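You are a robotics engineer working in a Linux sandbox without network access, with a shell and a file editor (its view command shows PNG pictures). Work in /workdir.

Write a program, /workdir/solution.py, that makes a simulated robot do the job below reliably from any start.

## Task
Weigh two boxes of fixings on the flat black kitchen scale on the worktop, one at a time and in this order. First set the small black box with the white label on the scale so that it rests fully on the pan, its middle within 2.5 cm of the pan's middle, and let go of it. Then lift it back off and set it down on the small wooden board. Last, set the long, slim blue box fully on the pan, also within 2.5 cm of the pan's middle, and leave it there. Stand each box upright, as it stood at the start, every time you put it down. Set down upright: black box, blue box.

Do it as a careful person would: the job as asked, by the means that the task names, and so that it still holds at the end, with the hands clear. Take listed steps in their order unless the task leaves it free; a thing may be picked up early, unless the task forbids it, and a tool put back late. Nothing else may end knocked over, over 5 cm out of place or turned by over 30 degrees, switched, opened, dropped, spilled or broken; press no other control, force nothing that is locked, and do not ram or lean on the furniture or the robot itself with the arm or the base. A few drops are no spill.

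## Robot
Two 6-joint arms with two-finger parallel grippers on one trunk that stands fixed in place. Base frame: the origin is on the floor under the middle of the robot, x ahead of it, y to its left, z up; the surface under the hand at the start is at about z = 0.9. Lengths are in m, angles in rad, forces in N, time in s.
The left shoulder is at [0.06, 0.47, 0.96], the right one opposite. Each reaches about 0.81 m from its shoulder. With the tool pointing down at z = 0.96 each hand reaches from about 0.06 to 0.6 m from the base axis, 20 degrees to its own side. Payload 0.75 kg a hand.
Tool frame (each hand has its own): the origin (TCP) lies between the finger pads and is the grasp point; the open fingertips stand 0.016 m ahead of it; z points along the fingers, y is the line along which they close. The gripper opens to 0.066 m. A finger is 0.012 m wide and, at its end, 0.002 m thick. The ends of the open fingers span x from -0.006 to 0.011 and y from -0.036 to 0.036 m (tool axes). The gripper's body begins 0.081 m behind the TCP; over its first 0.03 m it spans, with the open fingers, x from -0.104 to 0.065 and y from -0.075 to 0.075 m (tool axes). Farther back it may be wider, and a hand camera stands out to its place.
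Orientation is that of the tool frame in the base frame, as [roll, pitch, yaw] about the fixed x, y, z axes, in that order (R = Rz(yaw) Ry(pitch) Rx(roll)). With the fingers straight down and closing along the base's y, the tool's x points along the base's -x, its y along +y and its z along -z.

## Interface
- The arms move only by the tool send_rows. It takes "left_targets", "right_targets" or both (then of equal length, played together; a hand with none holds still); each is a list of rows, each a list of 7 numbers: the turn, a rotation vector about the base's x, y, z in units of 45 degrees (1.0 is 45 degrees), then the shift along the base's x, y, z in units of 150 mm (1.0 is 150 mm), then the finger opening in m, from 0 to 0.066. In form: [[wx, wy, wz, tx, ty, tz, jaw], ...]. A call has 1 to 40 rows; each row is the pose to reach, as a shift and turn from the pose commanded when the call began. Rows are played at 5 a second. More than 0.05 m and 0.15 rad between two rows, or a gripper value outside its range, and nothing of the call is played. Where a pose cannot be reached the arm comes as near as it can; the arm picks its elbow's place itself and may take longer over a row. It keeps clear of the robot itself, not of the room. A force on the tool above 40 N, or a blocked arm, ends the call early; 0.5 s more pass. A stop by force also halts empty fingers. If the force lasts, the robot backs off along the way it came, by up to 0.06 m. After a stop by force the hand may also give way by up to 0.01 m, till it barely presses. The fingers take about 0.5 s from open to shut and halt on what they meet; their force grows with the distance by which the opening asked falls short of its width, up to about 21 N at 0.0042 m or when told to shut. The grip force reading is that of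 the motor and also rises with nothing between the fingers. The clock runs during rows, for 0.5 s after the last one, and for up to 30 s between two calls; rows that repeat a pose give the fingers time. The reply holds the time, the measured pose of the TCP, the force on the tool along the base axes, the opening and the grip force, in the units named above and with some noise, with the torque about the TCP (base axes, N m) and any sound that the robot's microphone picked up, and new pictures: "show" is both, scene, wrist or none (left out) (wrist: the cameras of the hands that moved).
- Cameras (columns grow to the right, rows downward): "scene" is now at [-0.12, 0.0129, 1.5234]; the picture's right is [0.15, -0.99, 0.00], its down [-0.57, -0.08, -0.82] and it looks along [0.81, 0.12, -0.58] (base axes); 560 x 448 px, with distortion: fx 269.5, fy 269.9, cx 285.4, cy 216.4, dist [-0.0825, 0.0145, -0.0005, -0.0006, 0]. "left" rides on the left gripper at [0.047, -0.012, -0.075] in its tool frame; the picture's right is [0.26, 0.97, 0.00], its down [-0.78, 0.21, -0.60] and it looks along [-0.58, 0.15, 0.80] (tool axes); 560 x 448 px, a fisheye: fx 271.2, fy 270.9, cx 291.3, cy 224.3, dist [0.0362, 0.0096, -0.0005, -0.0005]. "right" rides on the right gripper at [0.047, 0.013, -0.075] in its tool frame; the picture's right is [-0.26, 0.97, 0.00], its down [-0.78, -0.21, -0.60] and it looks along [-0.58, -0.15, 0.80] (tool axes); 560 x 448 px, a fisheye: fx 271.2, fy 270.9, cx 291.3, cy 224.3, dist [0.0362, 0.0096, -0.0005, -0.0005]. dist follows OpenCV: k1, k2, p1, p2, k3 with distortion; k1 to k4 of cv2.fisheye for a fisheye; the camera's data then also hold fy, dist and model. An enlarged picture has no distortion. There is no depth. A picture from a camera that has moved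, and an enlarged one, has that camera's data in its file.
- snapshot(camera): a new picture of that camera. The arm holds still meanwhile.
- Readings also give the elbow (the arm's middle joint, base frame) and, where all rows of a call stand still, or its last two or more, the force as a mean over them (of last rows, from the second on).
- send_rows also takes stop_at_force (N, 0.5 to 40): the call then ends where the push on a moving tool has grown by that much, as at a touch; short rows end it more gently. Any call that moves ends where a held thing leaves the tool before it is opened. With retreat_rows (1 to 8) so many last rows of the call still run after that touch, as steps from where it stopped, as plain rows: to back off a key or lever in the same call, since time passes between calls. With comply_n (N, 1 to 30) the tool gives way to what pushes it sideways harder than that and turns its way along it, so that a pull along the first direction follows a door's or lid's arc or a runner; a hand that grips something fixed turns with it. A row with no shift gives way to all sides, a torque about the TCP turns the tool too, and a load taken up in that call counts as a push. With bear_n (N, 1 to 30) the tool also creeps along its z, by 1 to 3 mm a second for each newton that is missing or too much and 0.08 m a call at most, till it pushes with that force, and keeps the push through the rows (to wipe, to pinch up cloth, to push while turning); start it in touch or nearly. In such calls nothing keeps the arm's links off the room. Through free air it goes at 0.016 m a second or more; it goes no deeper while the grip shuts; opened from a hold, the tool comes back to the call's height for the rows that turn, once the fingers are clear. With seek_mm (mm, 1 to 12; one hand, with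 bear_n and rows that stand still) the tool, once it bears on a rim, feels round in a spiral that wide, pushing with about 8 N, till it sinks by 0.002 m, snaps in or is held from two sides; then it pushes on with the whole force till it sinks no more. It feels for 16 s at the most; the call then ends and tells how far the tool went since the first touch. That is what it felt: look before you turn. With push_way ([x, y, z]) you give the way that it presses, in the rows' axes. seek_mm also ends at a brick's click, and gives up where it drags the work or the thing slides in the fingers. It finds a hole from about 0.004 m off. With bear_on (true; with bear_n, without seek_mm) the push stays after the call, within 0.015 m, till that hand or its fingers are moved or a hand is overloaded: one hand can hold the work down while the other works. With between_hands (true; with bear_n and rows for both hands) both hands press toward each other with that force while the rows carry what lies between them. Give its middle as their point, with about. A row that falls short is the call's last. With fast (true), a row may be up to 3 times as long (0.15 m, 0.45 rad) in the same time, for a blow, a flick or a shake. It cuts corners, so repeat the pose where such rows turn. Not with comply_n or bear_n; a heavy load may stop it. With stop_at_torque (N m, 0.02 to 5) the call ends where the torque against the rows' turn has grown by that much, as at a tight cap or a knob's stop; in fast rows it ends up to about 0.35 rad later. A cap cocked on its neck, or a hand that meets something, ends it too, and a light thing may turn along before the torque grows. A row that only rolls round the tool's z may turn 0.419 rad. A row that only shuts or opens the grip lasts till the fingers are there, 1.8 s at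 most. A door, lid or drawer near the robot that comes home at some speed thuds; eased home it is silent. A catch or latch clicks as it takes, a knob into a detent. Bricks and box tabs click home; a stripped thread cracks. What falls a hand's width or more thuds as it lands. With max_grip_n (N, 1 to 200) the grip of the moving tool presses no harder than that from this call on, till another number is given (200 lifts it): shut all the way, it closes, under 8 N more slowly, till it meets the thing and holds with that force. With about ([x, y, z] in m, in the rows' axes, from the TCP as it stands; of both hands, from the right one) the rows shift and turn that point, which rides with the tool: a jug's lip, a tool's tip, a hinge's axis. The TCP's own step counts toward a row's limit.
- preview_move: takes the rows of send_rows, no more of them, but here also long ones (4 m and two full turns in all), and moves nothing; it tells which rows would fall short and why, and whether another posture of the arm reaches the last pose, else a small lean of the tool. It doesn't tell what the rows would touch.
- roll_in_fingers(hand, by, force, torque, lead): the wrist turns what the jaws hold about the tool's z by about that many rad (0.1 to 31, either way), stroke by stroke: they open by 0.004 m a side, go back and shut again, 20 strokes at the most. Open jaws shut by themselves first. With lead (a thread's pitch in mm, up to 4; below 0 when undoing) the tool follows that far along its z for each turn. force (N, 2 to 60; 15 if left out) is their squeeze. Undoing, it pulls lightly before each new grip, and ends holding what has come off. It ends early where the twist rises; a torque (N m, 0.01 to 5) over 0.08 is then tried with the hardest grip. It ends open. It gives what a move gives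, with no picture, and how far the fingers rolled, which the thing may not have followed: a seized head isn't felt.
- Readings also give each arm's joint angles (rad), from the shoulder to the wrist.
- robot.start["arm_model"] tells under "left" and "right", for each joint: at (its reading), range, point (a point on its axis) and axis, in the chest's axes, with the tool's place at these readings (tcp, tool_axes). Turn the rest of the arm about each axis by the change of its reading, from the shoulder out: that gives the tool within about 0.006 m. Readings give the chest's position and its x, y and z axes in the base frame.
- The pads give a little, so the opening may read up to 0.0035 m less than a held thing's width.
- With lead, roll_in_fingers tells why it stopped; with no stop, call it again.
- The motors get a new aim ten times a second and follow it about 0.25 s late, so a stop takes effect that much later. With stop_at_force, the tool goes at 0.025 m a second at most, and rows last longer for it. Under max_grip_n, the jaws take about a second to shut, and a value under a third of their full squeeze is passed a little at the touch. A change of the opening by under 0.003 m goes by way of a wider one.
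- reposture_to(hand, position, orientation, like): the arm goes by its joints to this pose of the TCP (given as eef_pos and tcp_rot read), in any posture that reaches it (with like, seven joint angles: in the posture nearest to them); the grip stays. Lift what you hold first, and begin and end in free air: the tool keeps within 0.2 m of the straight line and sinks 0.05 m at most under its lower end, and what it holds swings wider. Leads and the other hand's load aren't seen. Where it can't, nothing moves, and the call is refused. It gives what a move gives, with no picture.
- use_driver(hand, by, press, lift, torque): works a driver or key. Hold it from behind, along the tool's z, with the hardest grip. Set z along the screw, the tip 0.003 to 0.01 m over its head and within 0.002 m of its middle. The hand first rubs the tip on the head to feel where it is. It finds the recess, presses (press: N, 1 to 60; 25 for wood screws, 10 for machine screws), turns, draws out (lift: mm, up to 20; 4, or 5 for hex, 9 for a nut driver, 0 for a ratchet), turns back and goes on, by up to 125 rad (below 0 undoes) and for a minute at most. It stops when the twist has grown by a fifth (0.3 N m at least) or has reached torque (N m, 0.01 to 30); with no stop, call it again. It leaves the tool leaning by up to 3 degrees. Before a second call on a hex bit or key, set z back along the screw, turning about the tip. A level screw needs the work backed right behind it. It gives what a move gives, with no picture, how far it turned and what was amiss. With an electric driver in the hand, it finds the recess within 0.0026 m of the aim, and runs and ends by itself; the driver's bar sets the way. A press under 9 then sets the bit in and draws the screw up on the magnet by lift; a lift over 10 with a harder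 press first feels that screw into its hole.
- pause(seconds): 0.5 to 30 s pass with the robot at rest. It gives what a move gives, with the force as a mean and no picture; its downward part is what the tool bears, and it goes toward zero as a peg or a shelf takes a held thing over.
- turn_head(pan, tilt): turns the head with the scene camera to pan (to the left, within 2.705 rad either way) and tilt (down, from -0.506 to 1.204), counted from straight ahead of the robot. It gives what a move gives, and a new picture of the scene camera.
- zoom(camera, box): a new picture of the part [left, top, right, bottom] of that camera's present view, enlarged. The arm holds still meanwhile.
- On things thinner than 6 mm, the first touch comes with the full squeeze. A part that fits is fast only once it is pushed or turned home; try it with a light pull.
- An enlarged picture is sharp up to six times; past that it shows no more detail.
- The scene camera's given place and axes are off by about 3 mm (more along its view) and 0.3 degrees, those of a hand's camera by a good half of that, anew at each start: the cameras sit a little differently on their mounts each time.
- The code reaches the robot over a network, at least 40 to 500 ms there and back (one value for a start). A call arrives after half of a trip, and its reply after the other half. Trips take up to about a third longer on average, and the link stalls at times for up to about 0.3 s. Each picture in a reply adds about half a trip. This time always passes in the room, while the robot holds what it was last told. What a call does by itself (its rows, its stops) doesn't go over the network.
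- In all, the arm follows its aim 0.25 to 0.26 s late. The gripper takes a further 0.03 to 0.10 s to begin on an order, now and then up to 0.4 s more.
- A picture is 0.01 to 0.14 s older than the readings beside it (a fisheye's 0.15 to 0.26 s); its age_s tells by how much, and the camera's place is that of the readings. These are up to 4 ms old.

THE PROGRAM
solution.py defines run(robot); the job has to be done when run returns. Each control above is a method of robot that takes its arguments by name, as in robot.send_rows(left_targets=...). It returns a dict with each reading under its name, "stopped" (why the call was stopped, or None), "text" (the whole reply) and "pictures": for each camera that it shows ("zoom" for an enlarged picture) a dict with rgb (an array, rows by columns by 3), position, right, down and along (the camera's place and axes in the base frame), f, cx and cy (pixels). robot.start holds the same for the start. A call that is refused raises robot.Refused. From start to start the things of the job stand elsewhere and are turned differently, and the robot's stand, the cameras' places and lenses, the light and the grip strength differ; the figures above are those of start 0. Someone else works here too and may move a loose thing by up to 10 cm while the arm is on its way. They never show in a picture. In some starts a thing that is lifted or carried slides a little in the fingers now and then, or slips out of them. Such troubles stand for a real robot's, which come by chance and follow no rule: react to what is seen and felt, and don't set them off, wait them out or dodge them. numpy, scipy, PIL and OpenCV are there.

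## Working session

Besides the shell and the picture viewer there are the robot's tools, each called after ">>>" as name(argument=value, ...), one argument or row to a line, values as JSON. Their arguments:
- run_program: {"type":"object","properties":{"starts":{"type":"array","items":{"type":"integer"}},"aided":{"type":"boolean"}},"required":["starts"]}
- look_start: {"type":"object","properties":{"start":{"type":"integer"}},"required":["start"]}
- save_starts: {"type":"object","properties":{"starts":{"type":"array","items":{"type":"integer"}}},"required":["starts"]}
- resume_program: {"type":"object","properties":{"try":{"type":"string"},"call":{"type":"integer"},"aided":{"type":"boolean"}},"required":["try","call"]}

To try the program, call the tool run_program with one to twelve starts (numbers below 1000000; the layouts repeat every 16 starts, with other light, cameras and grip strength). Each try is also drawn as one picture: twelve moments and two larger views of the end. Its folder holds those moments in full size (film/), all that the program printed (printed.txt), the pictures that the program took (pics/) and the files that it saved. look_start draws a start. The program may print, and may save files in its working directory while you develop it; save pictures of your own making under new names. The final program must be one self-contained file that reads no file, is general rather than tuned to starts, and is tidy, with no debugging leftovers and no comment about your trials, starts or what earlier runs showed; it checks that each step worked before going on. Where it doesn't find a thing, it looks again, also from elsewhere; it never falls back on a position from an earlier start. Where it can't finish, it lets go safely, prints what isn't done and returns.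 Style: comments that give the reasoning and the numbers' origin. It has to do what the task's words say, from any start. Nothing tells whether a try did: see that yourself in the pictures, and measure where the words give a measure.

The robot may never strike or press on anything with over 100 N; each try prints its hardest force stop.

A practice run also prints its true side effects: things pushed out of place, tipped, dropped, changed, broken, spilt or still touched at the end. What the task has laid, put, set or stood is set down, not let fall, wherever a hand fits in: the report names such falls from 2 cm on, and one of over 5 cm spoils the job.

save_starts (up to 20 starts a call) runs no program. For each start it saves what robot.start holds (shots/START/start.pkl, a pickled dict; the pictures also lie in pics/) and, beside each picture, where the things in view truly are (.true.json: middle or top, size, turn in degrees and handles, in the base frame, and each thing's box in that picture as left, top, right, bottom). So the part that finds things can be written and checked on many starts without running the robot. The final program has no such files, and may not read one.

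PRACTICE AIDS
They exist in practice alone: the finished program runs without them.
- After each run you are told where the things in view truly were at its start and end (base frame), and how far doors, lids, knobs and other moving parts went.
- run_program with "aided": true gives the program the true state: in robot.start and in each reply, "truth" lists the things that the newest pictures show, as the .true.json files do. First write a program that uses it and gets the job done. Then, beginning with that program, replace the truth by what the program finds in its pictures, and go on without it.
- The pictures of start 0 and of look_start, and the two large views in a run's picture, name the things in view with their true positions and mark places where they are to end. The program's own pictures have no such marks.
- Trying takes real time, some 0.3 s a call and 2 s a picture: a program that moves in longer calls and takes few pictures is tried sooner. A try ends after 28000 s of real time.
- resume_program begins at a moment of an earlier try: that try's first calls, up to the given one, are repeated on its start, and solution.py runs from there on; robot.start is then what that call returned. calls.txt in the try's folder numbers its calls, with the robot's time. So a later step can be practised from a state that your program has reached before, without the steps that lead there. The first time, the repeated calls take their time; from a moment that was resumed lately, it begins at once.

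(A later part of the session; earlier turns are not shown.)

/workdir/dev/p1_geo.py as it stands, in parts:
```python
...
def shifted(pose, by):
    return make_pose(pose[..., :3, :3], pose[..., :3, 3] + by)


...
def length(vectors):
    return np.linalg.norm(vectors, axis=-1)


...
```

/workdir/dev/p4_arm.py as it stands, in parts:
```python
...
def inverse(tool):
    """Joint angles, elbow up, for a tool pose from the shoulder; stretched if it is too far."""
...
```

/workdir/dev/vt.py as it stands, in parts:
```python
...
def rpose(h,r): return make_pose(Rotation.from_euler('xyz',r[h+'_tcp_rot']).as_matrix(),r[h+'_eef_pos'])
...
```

```bash
cd /workdir; cat runs/007_start0/printed.txt | cut -c1-220 | head -120
```

```text
[0 0s]       TRUTH black box (0.358, 0.021, 0.942) -90.0 0
[0 0s]       TRUTH board (0.615, -0.01, 0.909) -10.0 0
[0 0s]       TRUTH blue box (0.403, 0.157, 1.01) 154.0 0
[0 0s]       TRUTH scale (0.48, -0.23, 0.909) -90.0 0
[0 0s]    fit calibrate_mount fing 0.80/692 strain 3.8 [-0.2  0.  -0.2  4.8 -3.4 -7.5]
[2 7s]    fit calibrate_mount fing 0.90/760 strain 2.5 [ 0.1 -0.2  0.3  1.1  1.6 -1.5]
[6 16s] search blue box (405.3,158.6,1010.0) yaw -23.3 tilt 0.0 share 0.96/216 merit 175
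[6 16s] search scale (480.0,-229.0,909.0) yaw -90.1 tilt 0.0 share 1.00/252 merit 235
[6 16s] search board (620.2,-9.1,909.0) yaw 170.5 tilt 0.0 share 0.99/147 merit 125
[6 16s] search black box (358.5,22.4,942.5) yaw -90.1 tilt 0.0 share 0.93/227 merit 178
[7 16s]    fit calibrate blue 0.99/536 scal 0.99/637 boar 0.77/365 blac 0.96/563 strain 2.8 [-0.   0.3  0.1  1.   0.3  4.4]
[8 16s]    fit track blue 0.99/533 strain 0.3  [ 0.   0.  -0.7 -0.   0.1  0. ]
[8 16s]    fit track scal 0.99/632 strain 0.1  [ 0.   0.  -0.   0.2  0.1  0. ]
[8 16s]    fit track boar 0.77/363 strain 0.0  [ 0.   0.  -0.  -0.1  0.1  0. ]
[8 16s]    fit track blac 0.94/560 strain 0.0  [ 0.   0.  -0.   0.1  0.   0. ]
[8 16s] refresh False blue (404.3,158.9,1010.0) yaw -24.9 tilt 0.0; scal (479.1,-229.8,909.0) yaw -89.9 tilt 0.0; boar (617.4,-9.0,909.0) yaw 170.3 tilt 0.0; blac (357.7,22.3,942.5) yaw -90.1 tilt 0.0
[9 16s]    fit locate blue 0.88/400 scal 0.09/17 boar 0.90/142 blac 0.81/106 strain 1.9 [-1.2 -1.8 -1.8 -0.  -1.7  5.3]
[9 16s] sight False 
[10 16s]    fit locate blue 1.00/32 scal 0.97/493 boar 0.84/219 blac 1.00/44 strain 1.6 [-1.9  0.1  2.2 -2.1  0.5 -5.3]
[10 16s] sight False 
[10 16s] plan 1.29 right blac lean 38 az 0->0 [357.7  22.3]->[ 497.1 -229.8]
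[12 31s]    fit locate blue 1.00/243 scal 0.86/345 boar 0.72/176 blac 0.97/1062 strain 3.7 [-0.2  0.5  0.3  4.8 -2.6  2.1]
[12 31s] sight True 
[14 33s]    fit locate blue 1.00/242 scal 1.00/265 boar 0.99/93 blac 0.77/1152 strain 3.5 [-0.1  0.2  0.  -0.1  0.6  1.8]
[14 33s] sight True 
[19 40s]    fit locate blue 1.00/275 scal 0.99/249 boar 0.99/91 blac 0.72/1100 strain 3.9 [ 0.1 -0.1  0.1  0.1  0.4 -1.9]
[19 40s] sight True 
[22 45s] pick width 0.0548 box (358.2,20.7,942.5) yaw -90.0 tilt 0.1
[23 48s]       TRUTH black box (0.358, 0.023, 0.978) -90.0 1
[24 48s]    fit check_hold blac 0.64/853 strain 0.9  [ 0.4  0.1  0.4 -0.2  0.1  0.7]
[24 48s] check_hold width 0.0548 box (358.6,22.2,979.0) yaw -89.6 tilt 0.7
[25 48s]    fit track blue 1.00/476 strain 0.4  [ 0.   0.  -0.8  0.  -0.1  0. ]
[25 48s]    fit track scal 1.00/180 strain 0.2  [ 0.   0.  -0.1  0.7  0.1  0. ]
[25 48s]    fit track boar 1.00/103 strain 2.4  [ 0.   0.  -0.1  7.1 -1.1  0. ]
[25 48s] refresh False blue (404.3,158.8,1010.0) yaw -25.6 tilt 0.0; scal (479.7,-229.7,909.0) yaw -90.0 tilt 0.0; boar (617.4,-9.0,909.0) yaw 170.3 tilt 0.0
[26 54s]       TRUTH black box (0.499, -0.226, 0.987) -91.0 1
[27 54s]    fit check_hold blac 0.62/844 strain 2.2  [-0.4  0.2 -0.8 -0.7  0.1 -7. ]
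[27 54s] check_hold width 0.0548 box (496.2,-227.6,985.9) yaw -91.2 tilt 1.6
[27 54s]    fit locate blue 0.00/0 scal 1.00/171 boar 0.87/289 strain 2.2 [ 0.1  0.   0.4 -2.1  1.   0.8]
[27 54s] sight False held (494.1,-226.5,986.7) yaw -90.8 tilt 1.6
[28 54s]    fit track blue 1.00/533 strain 0.1  [ 0.   0.   0.3  0.  -0.   0. ]
[28 54s]    fit track scal 0.97/508 strain 0.3  [ 0.   0.   0.  -1.  -0.3  0. ]
[28 54s]    fit track boar 0.77/363 strain 0.0  [ 0.   0.  -0.  -0.1 -0.1  0. ]
[28 54s] refresh False blue (404.3,158.8,1010.0) yaw -25.4 tilt 0.0; scal (478.8,-230.0,909.0) yaw -90.0 tilt 0.0; boar (617.3,-9.1,909.0) yaw 170.2 tilt 0.0
[29 56s]       TRUTH black box (0.502, -0.232, 0.974) -90.0 0
[30 57s]       TRUTH black box (0.502, -0.231, 0.975) -90.0 1
[31 59s]       TRUTH black box (0.501, -0.23, 0.97) -91.0 0
[32 60s]       TRUTH black box (0.501, -0.229, 0.969) -91.0 0
[33 61s]       TRUTH black box (0.503, -0.229, 0.966) -90.0 0
[34 63s]       TRUTH black box (0.502, -0.23, 0.961) -90.0 0
[35 64s]       TRUTH black box (0.503, -0.229, 0.961) -90.0 0
[36 65s]       TRUTH black box (0.503, -0.229, 0.96) -90.0 0
[37 66s] lower box (498.7,-229.5,959.8) yaw -90.0 tilt 0.8 wanted (497.1,-229.8,960.5) yaw -90.1 tilt 0.0
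[42 74s]    fit locate blue 0.00/0 scal 1.00/314 boar 0.79/343 blac 0.99/684 strain 3.6 [ 0.  -0.4 -0.4  2.3 -0.4  1.2]
[42 74s] sight True 
[44 79s]    fit track blue 1.00/533 strain 0.1  [ 0.   0.   0.1 -0.   0.1  0. ]
[44 79s]    fit track scal 0.98/566 strain 0.1  [0.  0.  0.  0.3 0.1 0. ]
[44 79s]    fit track boar 0.77/363 strain 0.1  [0.  0.  0.  0.  0.1 0. ]
[44 79s]    fit track blac 1.00/322 strain 0.6  [-0.   0.  -0.1  1.7  0.8  0. ]
[44 79s] refresh False blue (404.3,158.9,1010.0) yaw -25.3 tilt 0.0; scal (479.1,-229.8,909.0) yaw -90.0 tilt 0.0; boar (617.4,-8.9,909.0) yaw 170.3 tilt 0.0; blac (502.3,-229.0,960.5) yaw -90.5 tilt 0.0
[44 79s] is_placed True black box scale [ 5.3 19.5]
[44 79s] plan 1.30 right blac lean 65 az 0->20 [ 502.3 -229. ]->[617.4  -8.9]
[46 87s]    fit locate blue 0.00/0 scal 1.00/270 boar 0.71/250 blac 0.97/566 strain 2.9 [0.2 0.  0.  2.2 0.5 2.5]
[46 87s] sight True 
[48 89s]    fit locate blue 0.00/0 scal 0.98/278 boar 0.95/154 blac 1.00/584 strain 2.6 [-0.1 -0.2 -0.1 -0.1  0.2 -0.8]
[48 89s] sight True 
[52 95s]    fit locate blue 0.00/0 scal 0.94/240 boar 1.00/128 blac 0.76/544 strain 1.9 [-0.1  0.   0.  -0.1  0.5 -0.5]
[52 95s] sight True 
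[54 99s]       TRUTH black box (0.504, -0.228, 0.96) -90.0 0
[54 99s] pick width 0.0548 box (500.5,-228.3,960.5) yaw -88.3 tilt 0.3
[55 102s]       TRUTH black box (0.503, -0.229, 0.977) -90.0 1
[56 102s]    fit check_hold blac 0.71/504 strain 1.7  [-0.1 -3.3 -1.   2.2  0.1  1.4]
[56 102s] check_hold width 0.0548 box (501.9,-228.7,978.6) yaw -89.8 tilt 2.3
[57 102s]    fit track blue 1.00/533 strain 0.0  [ 0.   0.   0.  -0.  -0.1  0. ]
[57 102s]    fit track scal 0.98/407 strain 0.1  [ 0.   0.  -0.1  0.1 -0.   0. ]
[57 102s]    fit track boar 0.77/363 strain 0.0  [ 0.   0.   0.  -0.  -0.1  0. ]
[57 102s] refresh False blue (404.3,158.8,1010.0) yaw -25.2 tilt 0.0; scal (479.2,-229.9,909.0) yaw -90.1 tilt 0.0; boar (617.3,-9.0,909.0) yaw 170.3 tilt 0.0
[58 108s]       TRUTH black box (0.616, -0.008, 0.976) -70.0 4
[59 108s]    fit check_hold blac 0.70/504 strain 0.2  [-0.   0.3 -0.1 -0.4 -0.2 -0.1]
[59 108s] check_hold width 0.0548 box (615.7,-7.5,979.0) yaw -70.4 tilt 1.1
[59 108s]    fit locate blue 0.00/0 scal 0.00/0 boar 1.00/113 strain 1.0 [ 0.   0.1  0.1  0.   0.4 -1.4]
[59 108s] sight False held (615.7,-7.1,977.7) yaw -70.3 tilt 1.2
[60 108s]    fit track blue 1.00/533 strain 0.0  [ 0.   0.   0.  -0.1 -0.   0. ]
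[60 108s]    fit track scal 0.97/344 strain 0.2  [ 0.   0.  -0.1 -0.4 -0.2  0. ]
[60 108s]    fit track boar 1.00/180 strain 0.2  [ 0.   0.  -0.2 -0.1 -0.4  0. ]
[60 108s] refresh False blue (404.2,158.8,1010.0) yaw -25.2 tilt 0.0; scal (478.8,-230.1,909.0) yaw -90.2 tilt 0.0; boar (617.2,-9.4,909.0) yaw 170.1 tilt 0.0
[61 111s]       TRUTH black box (0.617, -0.008, 0.966) -71.0 3
[62 112s]       TRUTH black box (0.618, -0.01, 0.964) -71.0 3
[63 113s]       TRUTH black box (0.618, -0.01, 0.964) -70.0 3
[64 115s]       TRUTH black box (0.618, -0.01, 0.964) -71.0 3
[65 116s]       TRUTH black box (0.617, -0.009, 0.964) -71.0 2
[66 118s]       TRUTH black box (0.616, -0.008, 0.962) -71.0 2
[67 118s]       TRUTH black box (0.616, -0.008, 0.962) -70.0 2
[67 118s] lower box (615.8,-7.6,963.3) yaw -70.1 tilt 0.1 wanted (617.4,-8.9,960.5) yaw -70.5 tilt 0.0
[68 120s]       TRUTH black box (0.615, -0.008, 0.96) -70.0 0
[72 127s]    fit locate blue 0.00/0 scal 0.00/0 boar 0.81/220 blac 0.82/753 strain 1.7 [-0.1  0.4 -0.   0.9 -0.1  1.2]
[72 127s] sight True 
[74 133s]    fit track blue 1.00/530 strain 0.0  [ 0.   0.  -0.   0.1  0.   0. ]
[74 133s]    fit track scal 0.99/629 strain 0.2  [0.  0.  0.3 0.2 0.2 0. ]
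[74 133s]    fit track boar 0.92/300 strain 0.1  [0.  0.  0.1 0.2 0.3 0. ]
[74 133s]    fit track blac 0.75/451 strain 0.3  [ 0.   0.   0.1 -0.3  0.7  0. ]
[74 133s] refresh False blue (404.3,158.8,1010.0) yaw -25.2 tilt 0.0; scal (479.0,-229.9,909.0) yaw -89.9 tilt 0.0; boar (617.3,-9.1,909.0) yaw 170.2 tilt 0.0; blac (614.8,-7.4,960.5) yaw -70.5 tilt 0.0
[74 133s] is_placed True black box board [ 3.  17.8]
[74 133s] plan 1.56 right blue lean 60 az 65->65 [404.3 158.8]->[ 497.  -229.8]
[76 139s]    fit locate blue 0.80/771 scal 0.00/0 boar 1.00/123 blac 0.96/98 strain 2.2 [-0.4 -0.3 -0.2  0.2  1.1 -2.1]
[76 139s] sight True 
[78 142s]    fit locate blue 0.92/859 scal 0.00/0 boar 0.00/0 blac 0.00/0 strain 1.3 [-0.   0.  -0.1  0.3  0.2 -0.4]
[78 142s] sight True 
[83 150s]    fit locate blue 0.87/794 scal 0.00/0 boar 0.00/0 blac 0.00/0 strain 1.0 [ 0.   0.  -0.   0.1 -0.  -0.6]
[83 150s] sight True 
[86 156s]       TRUTH blue box (0.402, 0.158, 1.01) 154.0 1
[86 156s] pick width 0.0457 box (402.7,159.3,1010.0) yaw -20.0 tilt 0.1
[87 159s]       TRUTH blue box (0.404, 0.159, 1.045) 154.0 1
[88 159s]    fit check_hold blue 0.85/679 strain 2.6  [ 0.4 -1.  -1.3  0.8  2.4  0.5]
[88 159s] check_hold width 0.0457 box (405.5,161.6,1045.6) yaw -21.6 tilt 1.0
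[89 159s]    fit track scal 0.94/402 strain 0.1  [ 0.   0.   0.3 -0.   0.2  0. ]
[89 159s]    fit track boar 1.00/149 strain 0.3  [ 0.   0.   0.  -0.2  0.8  0. ]
[89 159s]    fit track blac 0.37/90 strain 1.4  [-0.  -0.  -0.2 -3.8 -1.5  0. ]
[89 159s] refresh False scal (478.9,-229.7,909.0) yaw -89.7 tilt 0.0; boar (617.3,-9.1,909.0) yaw 170.2 tilt 0.0; blac (614.8,-7.4,960.5) yaw -70.5 tilt 0.0
[90 161s] STOPPED stopped in row 6 (right hand): the force on the tool passed its limit at 40 N (the readings are from after the stop); the commanded pose is now the measured one
```

View /workdir/runs/007_start0/film.png

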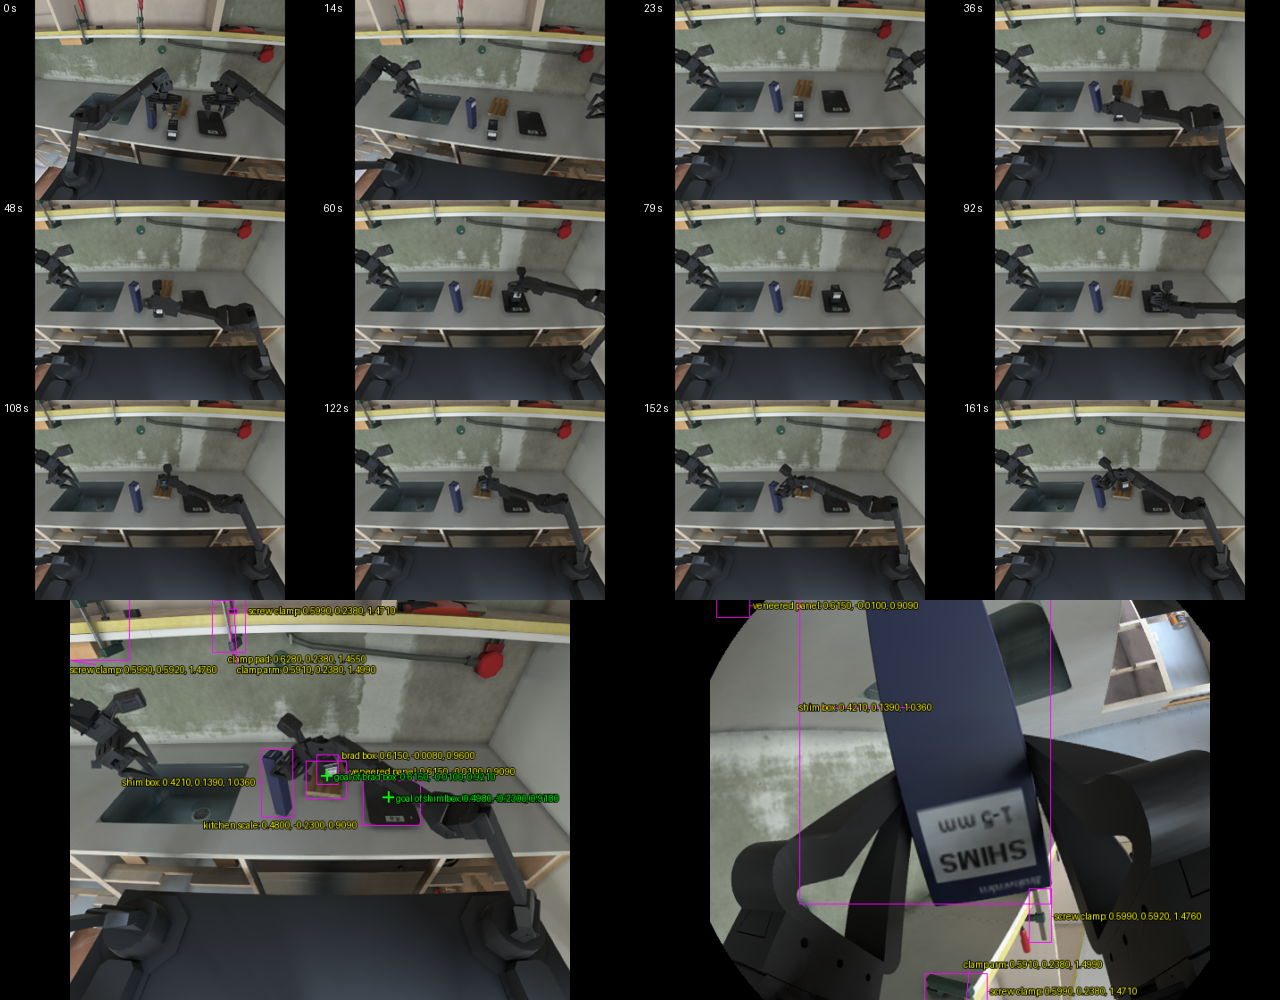

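```bash
cd /workdir/dev; cat > lg.py <<'E'
import sys; sys.path.insert(0,'/workdir')
from pt import *
def load(r): return pickle.load(open(f'/workdir/runs/{r}/log.pkl','rb'))
SH={'left':np.array([.06,.47,.96]),'right':np.array([.06,-.47,.96])}
if __name__=='__main__':
    log,fits=load(sys.argv[1]); a,b=map(int,sys.argv[2:4]); np.set_printoptions(precision=3)
    for n,name,kw,r in log:
        if name=='send_rows' and a<=n<=b:
            h='left' if 'left_targets' in kw else 'right'; rows=np.array(kw[h+'_targets'])
            print(n,h[0],len(rows),(rows[-1,3:6]*150).round(1),(np.array(r[h+'_eef_pos'])*1e3).round(1),inverse(shifted(rpose(h,r),-SH[h])),r[h+'_ft_force'],round(float(length(np.array(r[h+'_ft_force'])))),r[h+'_width'],r[h+'_grip_force'])
E
python3 lg.py 007_start0 0 100; cat sheet.py
```

```text
1 l 7 [-23.5  42.4  49. ] [ 262.7  104.5 1173.7] [-1.066  0.388  0.628  0.003  2.156 -1.064] [7.1, -12.7, 3.7] 15 0.066 0.1
2 l 22 [ 35.5 273.2  13.2] [ 297.7  384.8 1199.6] [-0.059 -0.457  1.601 -0.369  1.728  0.793] [9.2, -2.1, 11.0] 14 0.066 0.1
3 r 7 [-30.8 -36.7  50.8] [ 281.  -206.5 1177. ] [ 0.875  0.045  1.116 -0.004  2.004  0.871] [0.3, 0.0, -8.6] 9 0.066 0.0
4 r 20 [  17.6 -171.2   10.9] [ 297.4 -383.  1198.6] [ 0.069 -0.465  1.611  0.364  1.713 -0.79 ] [9.2, 1.6, 10.8] 14 0.066 0.1
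11 r 26 [   9.   408.5 -169.3] [ 302.4   22.7 1025.1] [ 1.33   0.55   1.021 -0.638  1.428  1.404] [-5.0, -19.7, -4.3] 21 0.066 0.0
13 r 8 [ 19.9  -1.5 -31. ] [321.3  23.6 994.7] [ 1.297  0.572  1.09  -0.654  1.325  1.455] [1.4, 7.8, 5.9] 10 0.066 0.0
15 r 5 [-0.1 -1.6  8.5] [322.   24.  993.2] [ 1.294  0.574  1.091 -0.651  1.321  1.455] [2.8, 13.7, 2.7] 14 0.066 0.1
16 r 5 [-0.5 -1.4  9.6] [321.4  23.  995.7] [ 1.293  0.564  1.098 -0.645  1.316  1.452] [6.3, 24.5, 3.1] 25 0.066 0.0
17 r 5 [-0.2  1.   9.8] [ 322.2   22.6 1001.8] [ 1.294  0.56   1.087 -0.65   1.327  1.457] [3.0, 9.9, -3.2] 11 0.066 0.1
18 r 7 [ 15.7  -0.1 -35. ] [336.1  23.3 992.5] [ 1.267  0.566  1.111 -0.653  1.266  1.465] [0.9, 4.9, 6.2] 8 0.066 0.1
20 r 4 [-0.1  0.8 -3.5] [335.5  21.8 983.5] [ 1.267  0.578  1.117 -0.651  1.27   1.467] [-5.2, -19.9, -3.4] 21 0.066 0.0
21 r 7 [ 16.2   1.1 -16.8] [351.2  22.6 967. ] [ 1.24   0.613  1.114 -0.658  1.231  1.462] [-4.8, -12.7, -0.1] 14 0.066 0.1
22 r 4 [0. 0. 0.] [351.3  22.8 967. ] [ 1.239  0.611  1.116 -0.658  1.228  1.461] [-5.5, -12.8, 0.1] 14 0.0548 20.9
23 r 10 [-0.6 -0.6 61.7] [ 352.2   24.6 1002.9] [ 1.238  0.614  0.989 -0.631  1.337  1.371] [-1.2, -7.0, -12.0] 14 0.0548 20.8
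26 r 23 [ 139.3 -251.9    7.6] [ 493.2 -225.7 1019.1] [ 0.657  0.141  1.671 -0.5    0.834  0.98 ] [14.6, 14.2, -0.7] 20 0.0548 20.3
29 r 6 [  3.7  -3.5 -22.1] [ 495.6 -231.7 1005.7] [ 0.647  0.14   1.729 -0.55   0.764  1.008] [8.8, 8.1, 0.1] 12 0.0548 20.9
30 r 4 [ 0.5  3.7 -5.3] [ 495.3 -229.8 1006.7] [ 0.655  0.14   1.731 -0.572  0.763  1.032] [-0.2, -1.0, 0.1] 1 0.0548 20.6
31 r 4 [ 0.1  1.2 -4.9] [ 494.3 -229.7 1001.9] [ 0.656  0.148  1.729 -0.565  0.77   1.033] [-9.5, -8.2, -4.1] 13 0.0548 21.1
32 r 4 [1.7 0.6 0. ] [ 494.5 -228.5 1000.5] [ 0.656  0.152  1.729 -0.562  0.766  1.031] [-8.1, -4.4, -3.8] 10 0.0548 20.7
33 r 4 [-1.  -2.5 -8.3] [ 495.8 -228.1  997.8] [ 0.655  0.157  1.731 -0.566  0.757  1.029] [0.9, 2.3, 3.4] 4 0.0548 20.9
34 r 4 [-0.5 -0.3 -4. ] [ 495.  -229.2  993.1] [ 0.654  0.158  1.747 -0.575  0.742  1.043] [0.2, 1.0, 3.0] 3 0.0548 20.6
35 r 4 [-0.4  1.4 -5. ] [ 496.2 -228.5  992.3] [ 0.654  0.161  1.749 -0.586  0.733  1.056] [2.0, 1.2, 8.6] 9 0.0548 21.2
36 r 4 [-0.7  0.  -3.9] [ 497.  -228.2  992. ] [ 0.655  0.161  1.754 -0.6    0.722  1.066] [1.0, 1.2, 9.8] 10 0.0548 20.8
37 r 1 [0.  0.  4.8] [ 496.7 -228.4  992.1] [ 0.656  0.161  1.753 -0.598  0.727  1.067] [-4.1, -4.0, -2.1] 6 0.0548 20.8
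38 r 3 [0. 0. 0.] [ 493.9 -229.1  990.1] [ 0.656  0.16   1.754 -0.581  0.739  1.051] [-7.5, -6.2, -1.6] 10 0.0658 0.1
39 r 6 [-10.2  -0.4  32.2] [ 487.4 -228.3 1008.5] [ 0.673  0.121  1.753 -0.594  0.768  1.063] [9.2, 4.8, -2.6] 11 0.0658 0.0
40 r 7 [-19.5  -0.6  18.1] [ 469.8 -227.1 1030. ] [ 0.704  0.056  1.765 -0.583  0.817  1.061] [12.2, 9.1, 1.0] 15 0.0658 0.0
41 r 9 [-26.9  -0.7  29.8] [ 439.6 -229.6 1055.7] [ 0.752 -0.028  1.77  -0.551  0.931  1.036] [1.9, 0.2, -8.5] 9 0.0658 0.1
43 r 22 [-143.2 -150.4  131.2] [ 300.1 -380.1 1197. ] [ 0.088 -0.457  1.609  0.354  1.703 -0.77 ] [1.7, 2.5, -8.2] 9 0.0658 0.1
45 r 32 [ 118.2  152.6 -191. ] [ 415.  -229.9 1014.2] [ 0.948 -0.042  2.18  -1.447  0.846  1.998] [1.7, 1.1, 5.8] 6 0.0658 0.1
47 r 6 [ 14.5  -0.1 -12.3] [ 426.8 -229.5 1001. ] [ 0.906 -0.007  2.183 -1.501  0.781  2.035] [-5.1, -3.2, 3.6] 7 0.0658 0.1
49 r 5 [ 1.2 -3.2 13. ] [ 430.5 -229.2 1002.7] [ 0.883 -0.019  2.196 -1.549  0.731  2.053] [5.9, 10.5, -2.8] 12 0.0658 0.0
50 r 4 [-1.9 -2.   3. ] [ 429.2 -231.6 1005.7] [ 0.881 -0.033  2.197 -1.526  0.729  2.037] [9.5, 9.2, -3.0] 14 0.0658 0.1
51 r 8 [ 33.3   3.5 -21.9] [ 458.8 -231.1  991.6] [ 0.813  0.057  2.147 -1.619  0.68   2.106] [-8.8, -5.6, 2.2] 11 0.0658 0.0
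53 r 8 [ 30.3   0.8 -13.3] [ 488.3 -230.6  976.7] [ 0.755  0.15   2.08  -1.686  0.644  2.152] [-10.5, -8.2, 1.7] 13 0.0658 0.0
54 r 4 [0. 0. 0.] [ 490.3 -230.6  977.4] [ 0.748  0.151  2.077 -1.693  0.634  2.155] [-6.1, -3.3, 1.2] 7 0.0548 20.3
55 r 10 [-0.7  0.1 39. ] [ 489.9 -230.2  994.6] [ 0.752  0.118  2.041 -1.566  0.634  2.004] [0.8, -0.1, -12.1] 12 0.0548 20.1
58 r 27 [116.4 219.7  -3.3] [606.7 -10.9 999.9] [ 0.798  0.772  0.927 -0.765  0.539  0.979] [-17.4, -20.5, -4.8] 27 0.0548 20.7
61 r 7 [ 0.4 -2.9 -8.9] [607.5 -11.4 989.7] [ 0.798  0.776  0.962 -0.844  0.504  1.064] [6.8, 7.6, 0.8] 10 0.0548 20.7
62 r 4 [ 0.6 -2.6  5.4] [608.6 -13.7 986.7] [ 0.795  0.778  0.967 -0.85   0.504  1.059] [0.4, 0.6, -3.7] 4 0.0548 20.7
63 r 4 [-1.1  2.5  7.3] [608.3 -13.2 986.8] [ 0.795  0.777  0.969 -0.845  0.5    1.051] [-1.5, -2.8, -5.9] 7 0.0548 20.7
64 r 4 [-0.4  0.3  4.6] [608.4 -13.8 987.5] [ 0.796  0.775  0.97  -0.855  0.502  1.066] [0.8, -1.3, -5.5] 6 0.0548 20.6
65 r 5 [ -1.3   0.8 -14.7] [607.1 -12.1 987.2] [ 0.801  0.776  0.974 -0.883  0.501  1.1  ] [9.4, 10.0, 0.0] 14 0.0548 20.7
66 r 4 [ 1.2 -1.  -8.5] [606.3 -11.3 985.3] [ 0.801  0.776  0.98  -0.882  0.494  1.1  ] [6.7, 8.3, 2.4] 11 0.0548 20.3
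67 r 1 [0.  0.  4.1] [606.3 -11.5 985.1] [ 0.799  0.775  0.982 -0.872  0.489  1.088] [-8.1, -9.6, -2.8] 13 0.0548 20.1
68 r 3 [0. 0. 0.] [606.2 -12.  985.3] [ 0.799  0.775  0.976 -0.853  0.498  1.068] [-9.6, -11.7, -4.2] 16 0.0658 0.1
69 r 8 [-18.7  -4.1  21. ] [590.2 -15.6 993.6] [ 0.816  0.706  1.08  -0.935  0.484  1.158] [16.8, 19.4, -2.5] 26 0.0658 0.1
70 r 9 [-22.6  -9.1  11.6] [ 568.3  -25.2 1008. ] [ 0.834  0.606  1.213 -1.009  0.477  1.246] [14.8, 18.3, -2.6] 24 0.0658 0.2
71 r 10 [-33.5 -13.4  15.1] [ 535.9  -35.2 1027. ] [ 0.869  0.485  1.35  -1.044  0.498  1.3  ] [14.8, 15.9, -2.3] 22 0.0658 0.0
73 r 25 [-239.7 -343.4  156.7] [ 296.7 -380.7 1208.9] [ 0.079 -0.465  1.578  0.364  1.721 -0.753] [9.9, 3.1, 10.5] 15 0.0658 0.2
75 r 21 [ 76.6 466.2 -92.1] [ 369.2   83.3 1111.4] [ 1.037  0.358  1.244  0.16   0.497 -0.125] [-7.5, -14.8, -3.3] 17 0.0658 0.1
77 r 11 [ 19.3  33.3 -19.1] [ 386.5  118.1 1090.9] [ 1.031  0.509  1.081  0.234  0.497 -0.196] [-13.4, -18.6, -6.8] 24 0.0658 0.0
79 r 8 [-0.6 -4.2 19.7] [ 387.8  117.3 1095.3] [ 1.014  0.51   1.071  0.336  0.512 -0.312] [-2.2, -0.5, -3.9] 5 0.0658 0.1
80 r 5 [-0.9 -2.4  8.5] [ 388.3  116.2 1098.2] [ 1.011  0.509  1.059  0.334  0.531 -0.316] [0.5, 1.9, -5.0] 5 0.0658 0.0
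81 r 4 [-2.3 -1.   4.2] [ 387.9  116.1 1101.6] [ 1.015  0.503  1.064  0.314  0.52  -0.299] [16.1, 20.9, 5.2] 27 0.0658 0.2
82 r 7 [  7.2  19.6 -22.8] [ 392.9  129.1 1100.4] [ 1.02   0.559  0.98   0.299  0.533 -0.276] [-13.7, -21.7, -8.0] 27 0.0658 0.0
84 r 6 [ 2.7  0.7 -5.9] [ 393.1  131.4 1093.8] [ 1.011  0.576  0.968  0.363  0.549 -0.34 ] [-15.5, -20.6, -6.7] 27 0.0658 0.1
85 r 8 [ 4.5 16.7 -9.5] [ 399.4  146.1 1084.2] [ 1.018  0.651  0.871  0.328  0.565 -0.311] [-13.9, -23.1, -6.7] 28 0.0658 0.0
86 r 6 [0. 0. 0.] [ 399.6  147.4 1085.1] [ 1.018  0.661  0.847  0.327  0.584 -0.306] [-16.2, -23.3, -2.1] 28 0.0457 20.1
87 r 13 [-0.6  0.5 45. ] [ 400.7  148.6 1120.4] [ 1.018  0.712  0.63   0.257  0.754 -0.226] [-11.7, -20.0, -11.5] 26 0.0457 20.4
90 r 32 [  93.3 -397.    16.6] [ 420.1  131.4 1112.2] [ 0.968  0.709  0.643  0.317  0.795 -0.277] [-19.5, -27.2, -13.9] 36 0.0447 18.8
import sys
from PIL import Image, ImageDraw
out=sys.argv[1]; fs=sys.argv[2:]
n=3; rows=(len(fs)+n-1)//n
im=Image.new('RGB',(560*n,448*rows))
for i,f in enumerate(fs):
    a=Image.open(f).convert('RGB'); a.thumbnail((560,448)); ImageDraw.Draw(a).text((2,2),f.split('/')[-1],fill=(255,255,0))
    im.paste(a,((i%n)*560,(i//n)*448))
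im.save(out)
```

```bash
cd /workdir/runs/007_start0; ls o_*; python3 ../../dev/sheet.py /workdir/pics/s.png o_000* o_007* o_012* o_014* o_019* o_024* o_027_c* o_027_l* o_025*
```

```text
o_000_calibrate_mount.jpg
o_002_calibrate_mount.jpg
o_007_calibrate.jpg
o_008_track.jpg
o_009_locate.jpg
o_010_locate.jpg
o_012_locate.jpg
o_014_locate.jpg
o_019_locate.jpg
o_024_check_hold.jpg
o_025_track.jpg
o_027_check_hold.jpg
o_027_locate.jpg
o_028_track.jpg
o_042_locate.jpg
o_044_track.jpg
o_046_locate.jpg
o_048_locate.jpg
o_052_locate.jpg
o_056_check_hold.jpg
o_057_track.jpg
o_059_check_hold.jpg
o_059_locate.jpg
o_060_track.jpg
o_072_locate.jpg
o_074_track.jpg
o_076_locate.jpg
o_078_locate.jpg
o_083_locate.jpg
o_088_check_hold.jpg
o_089_track.jpg
```

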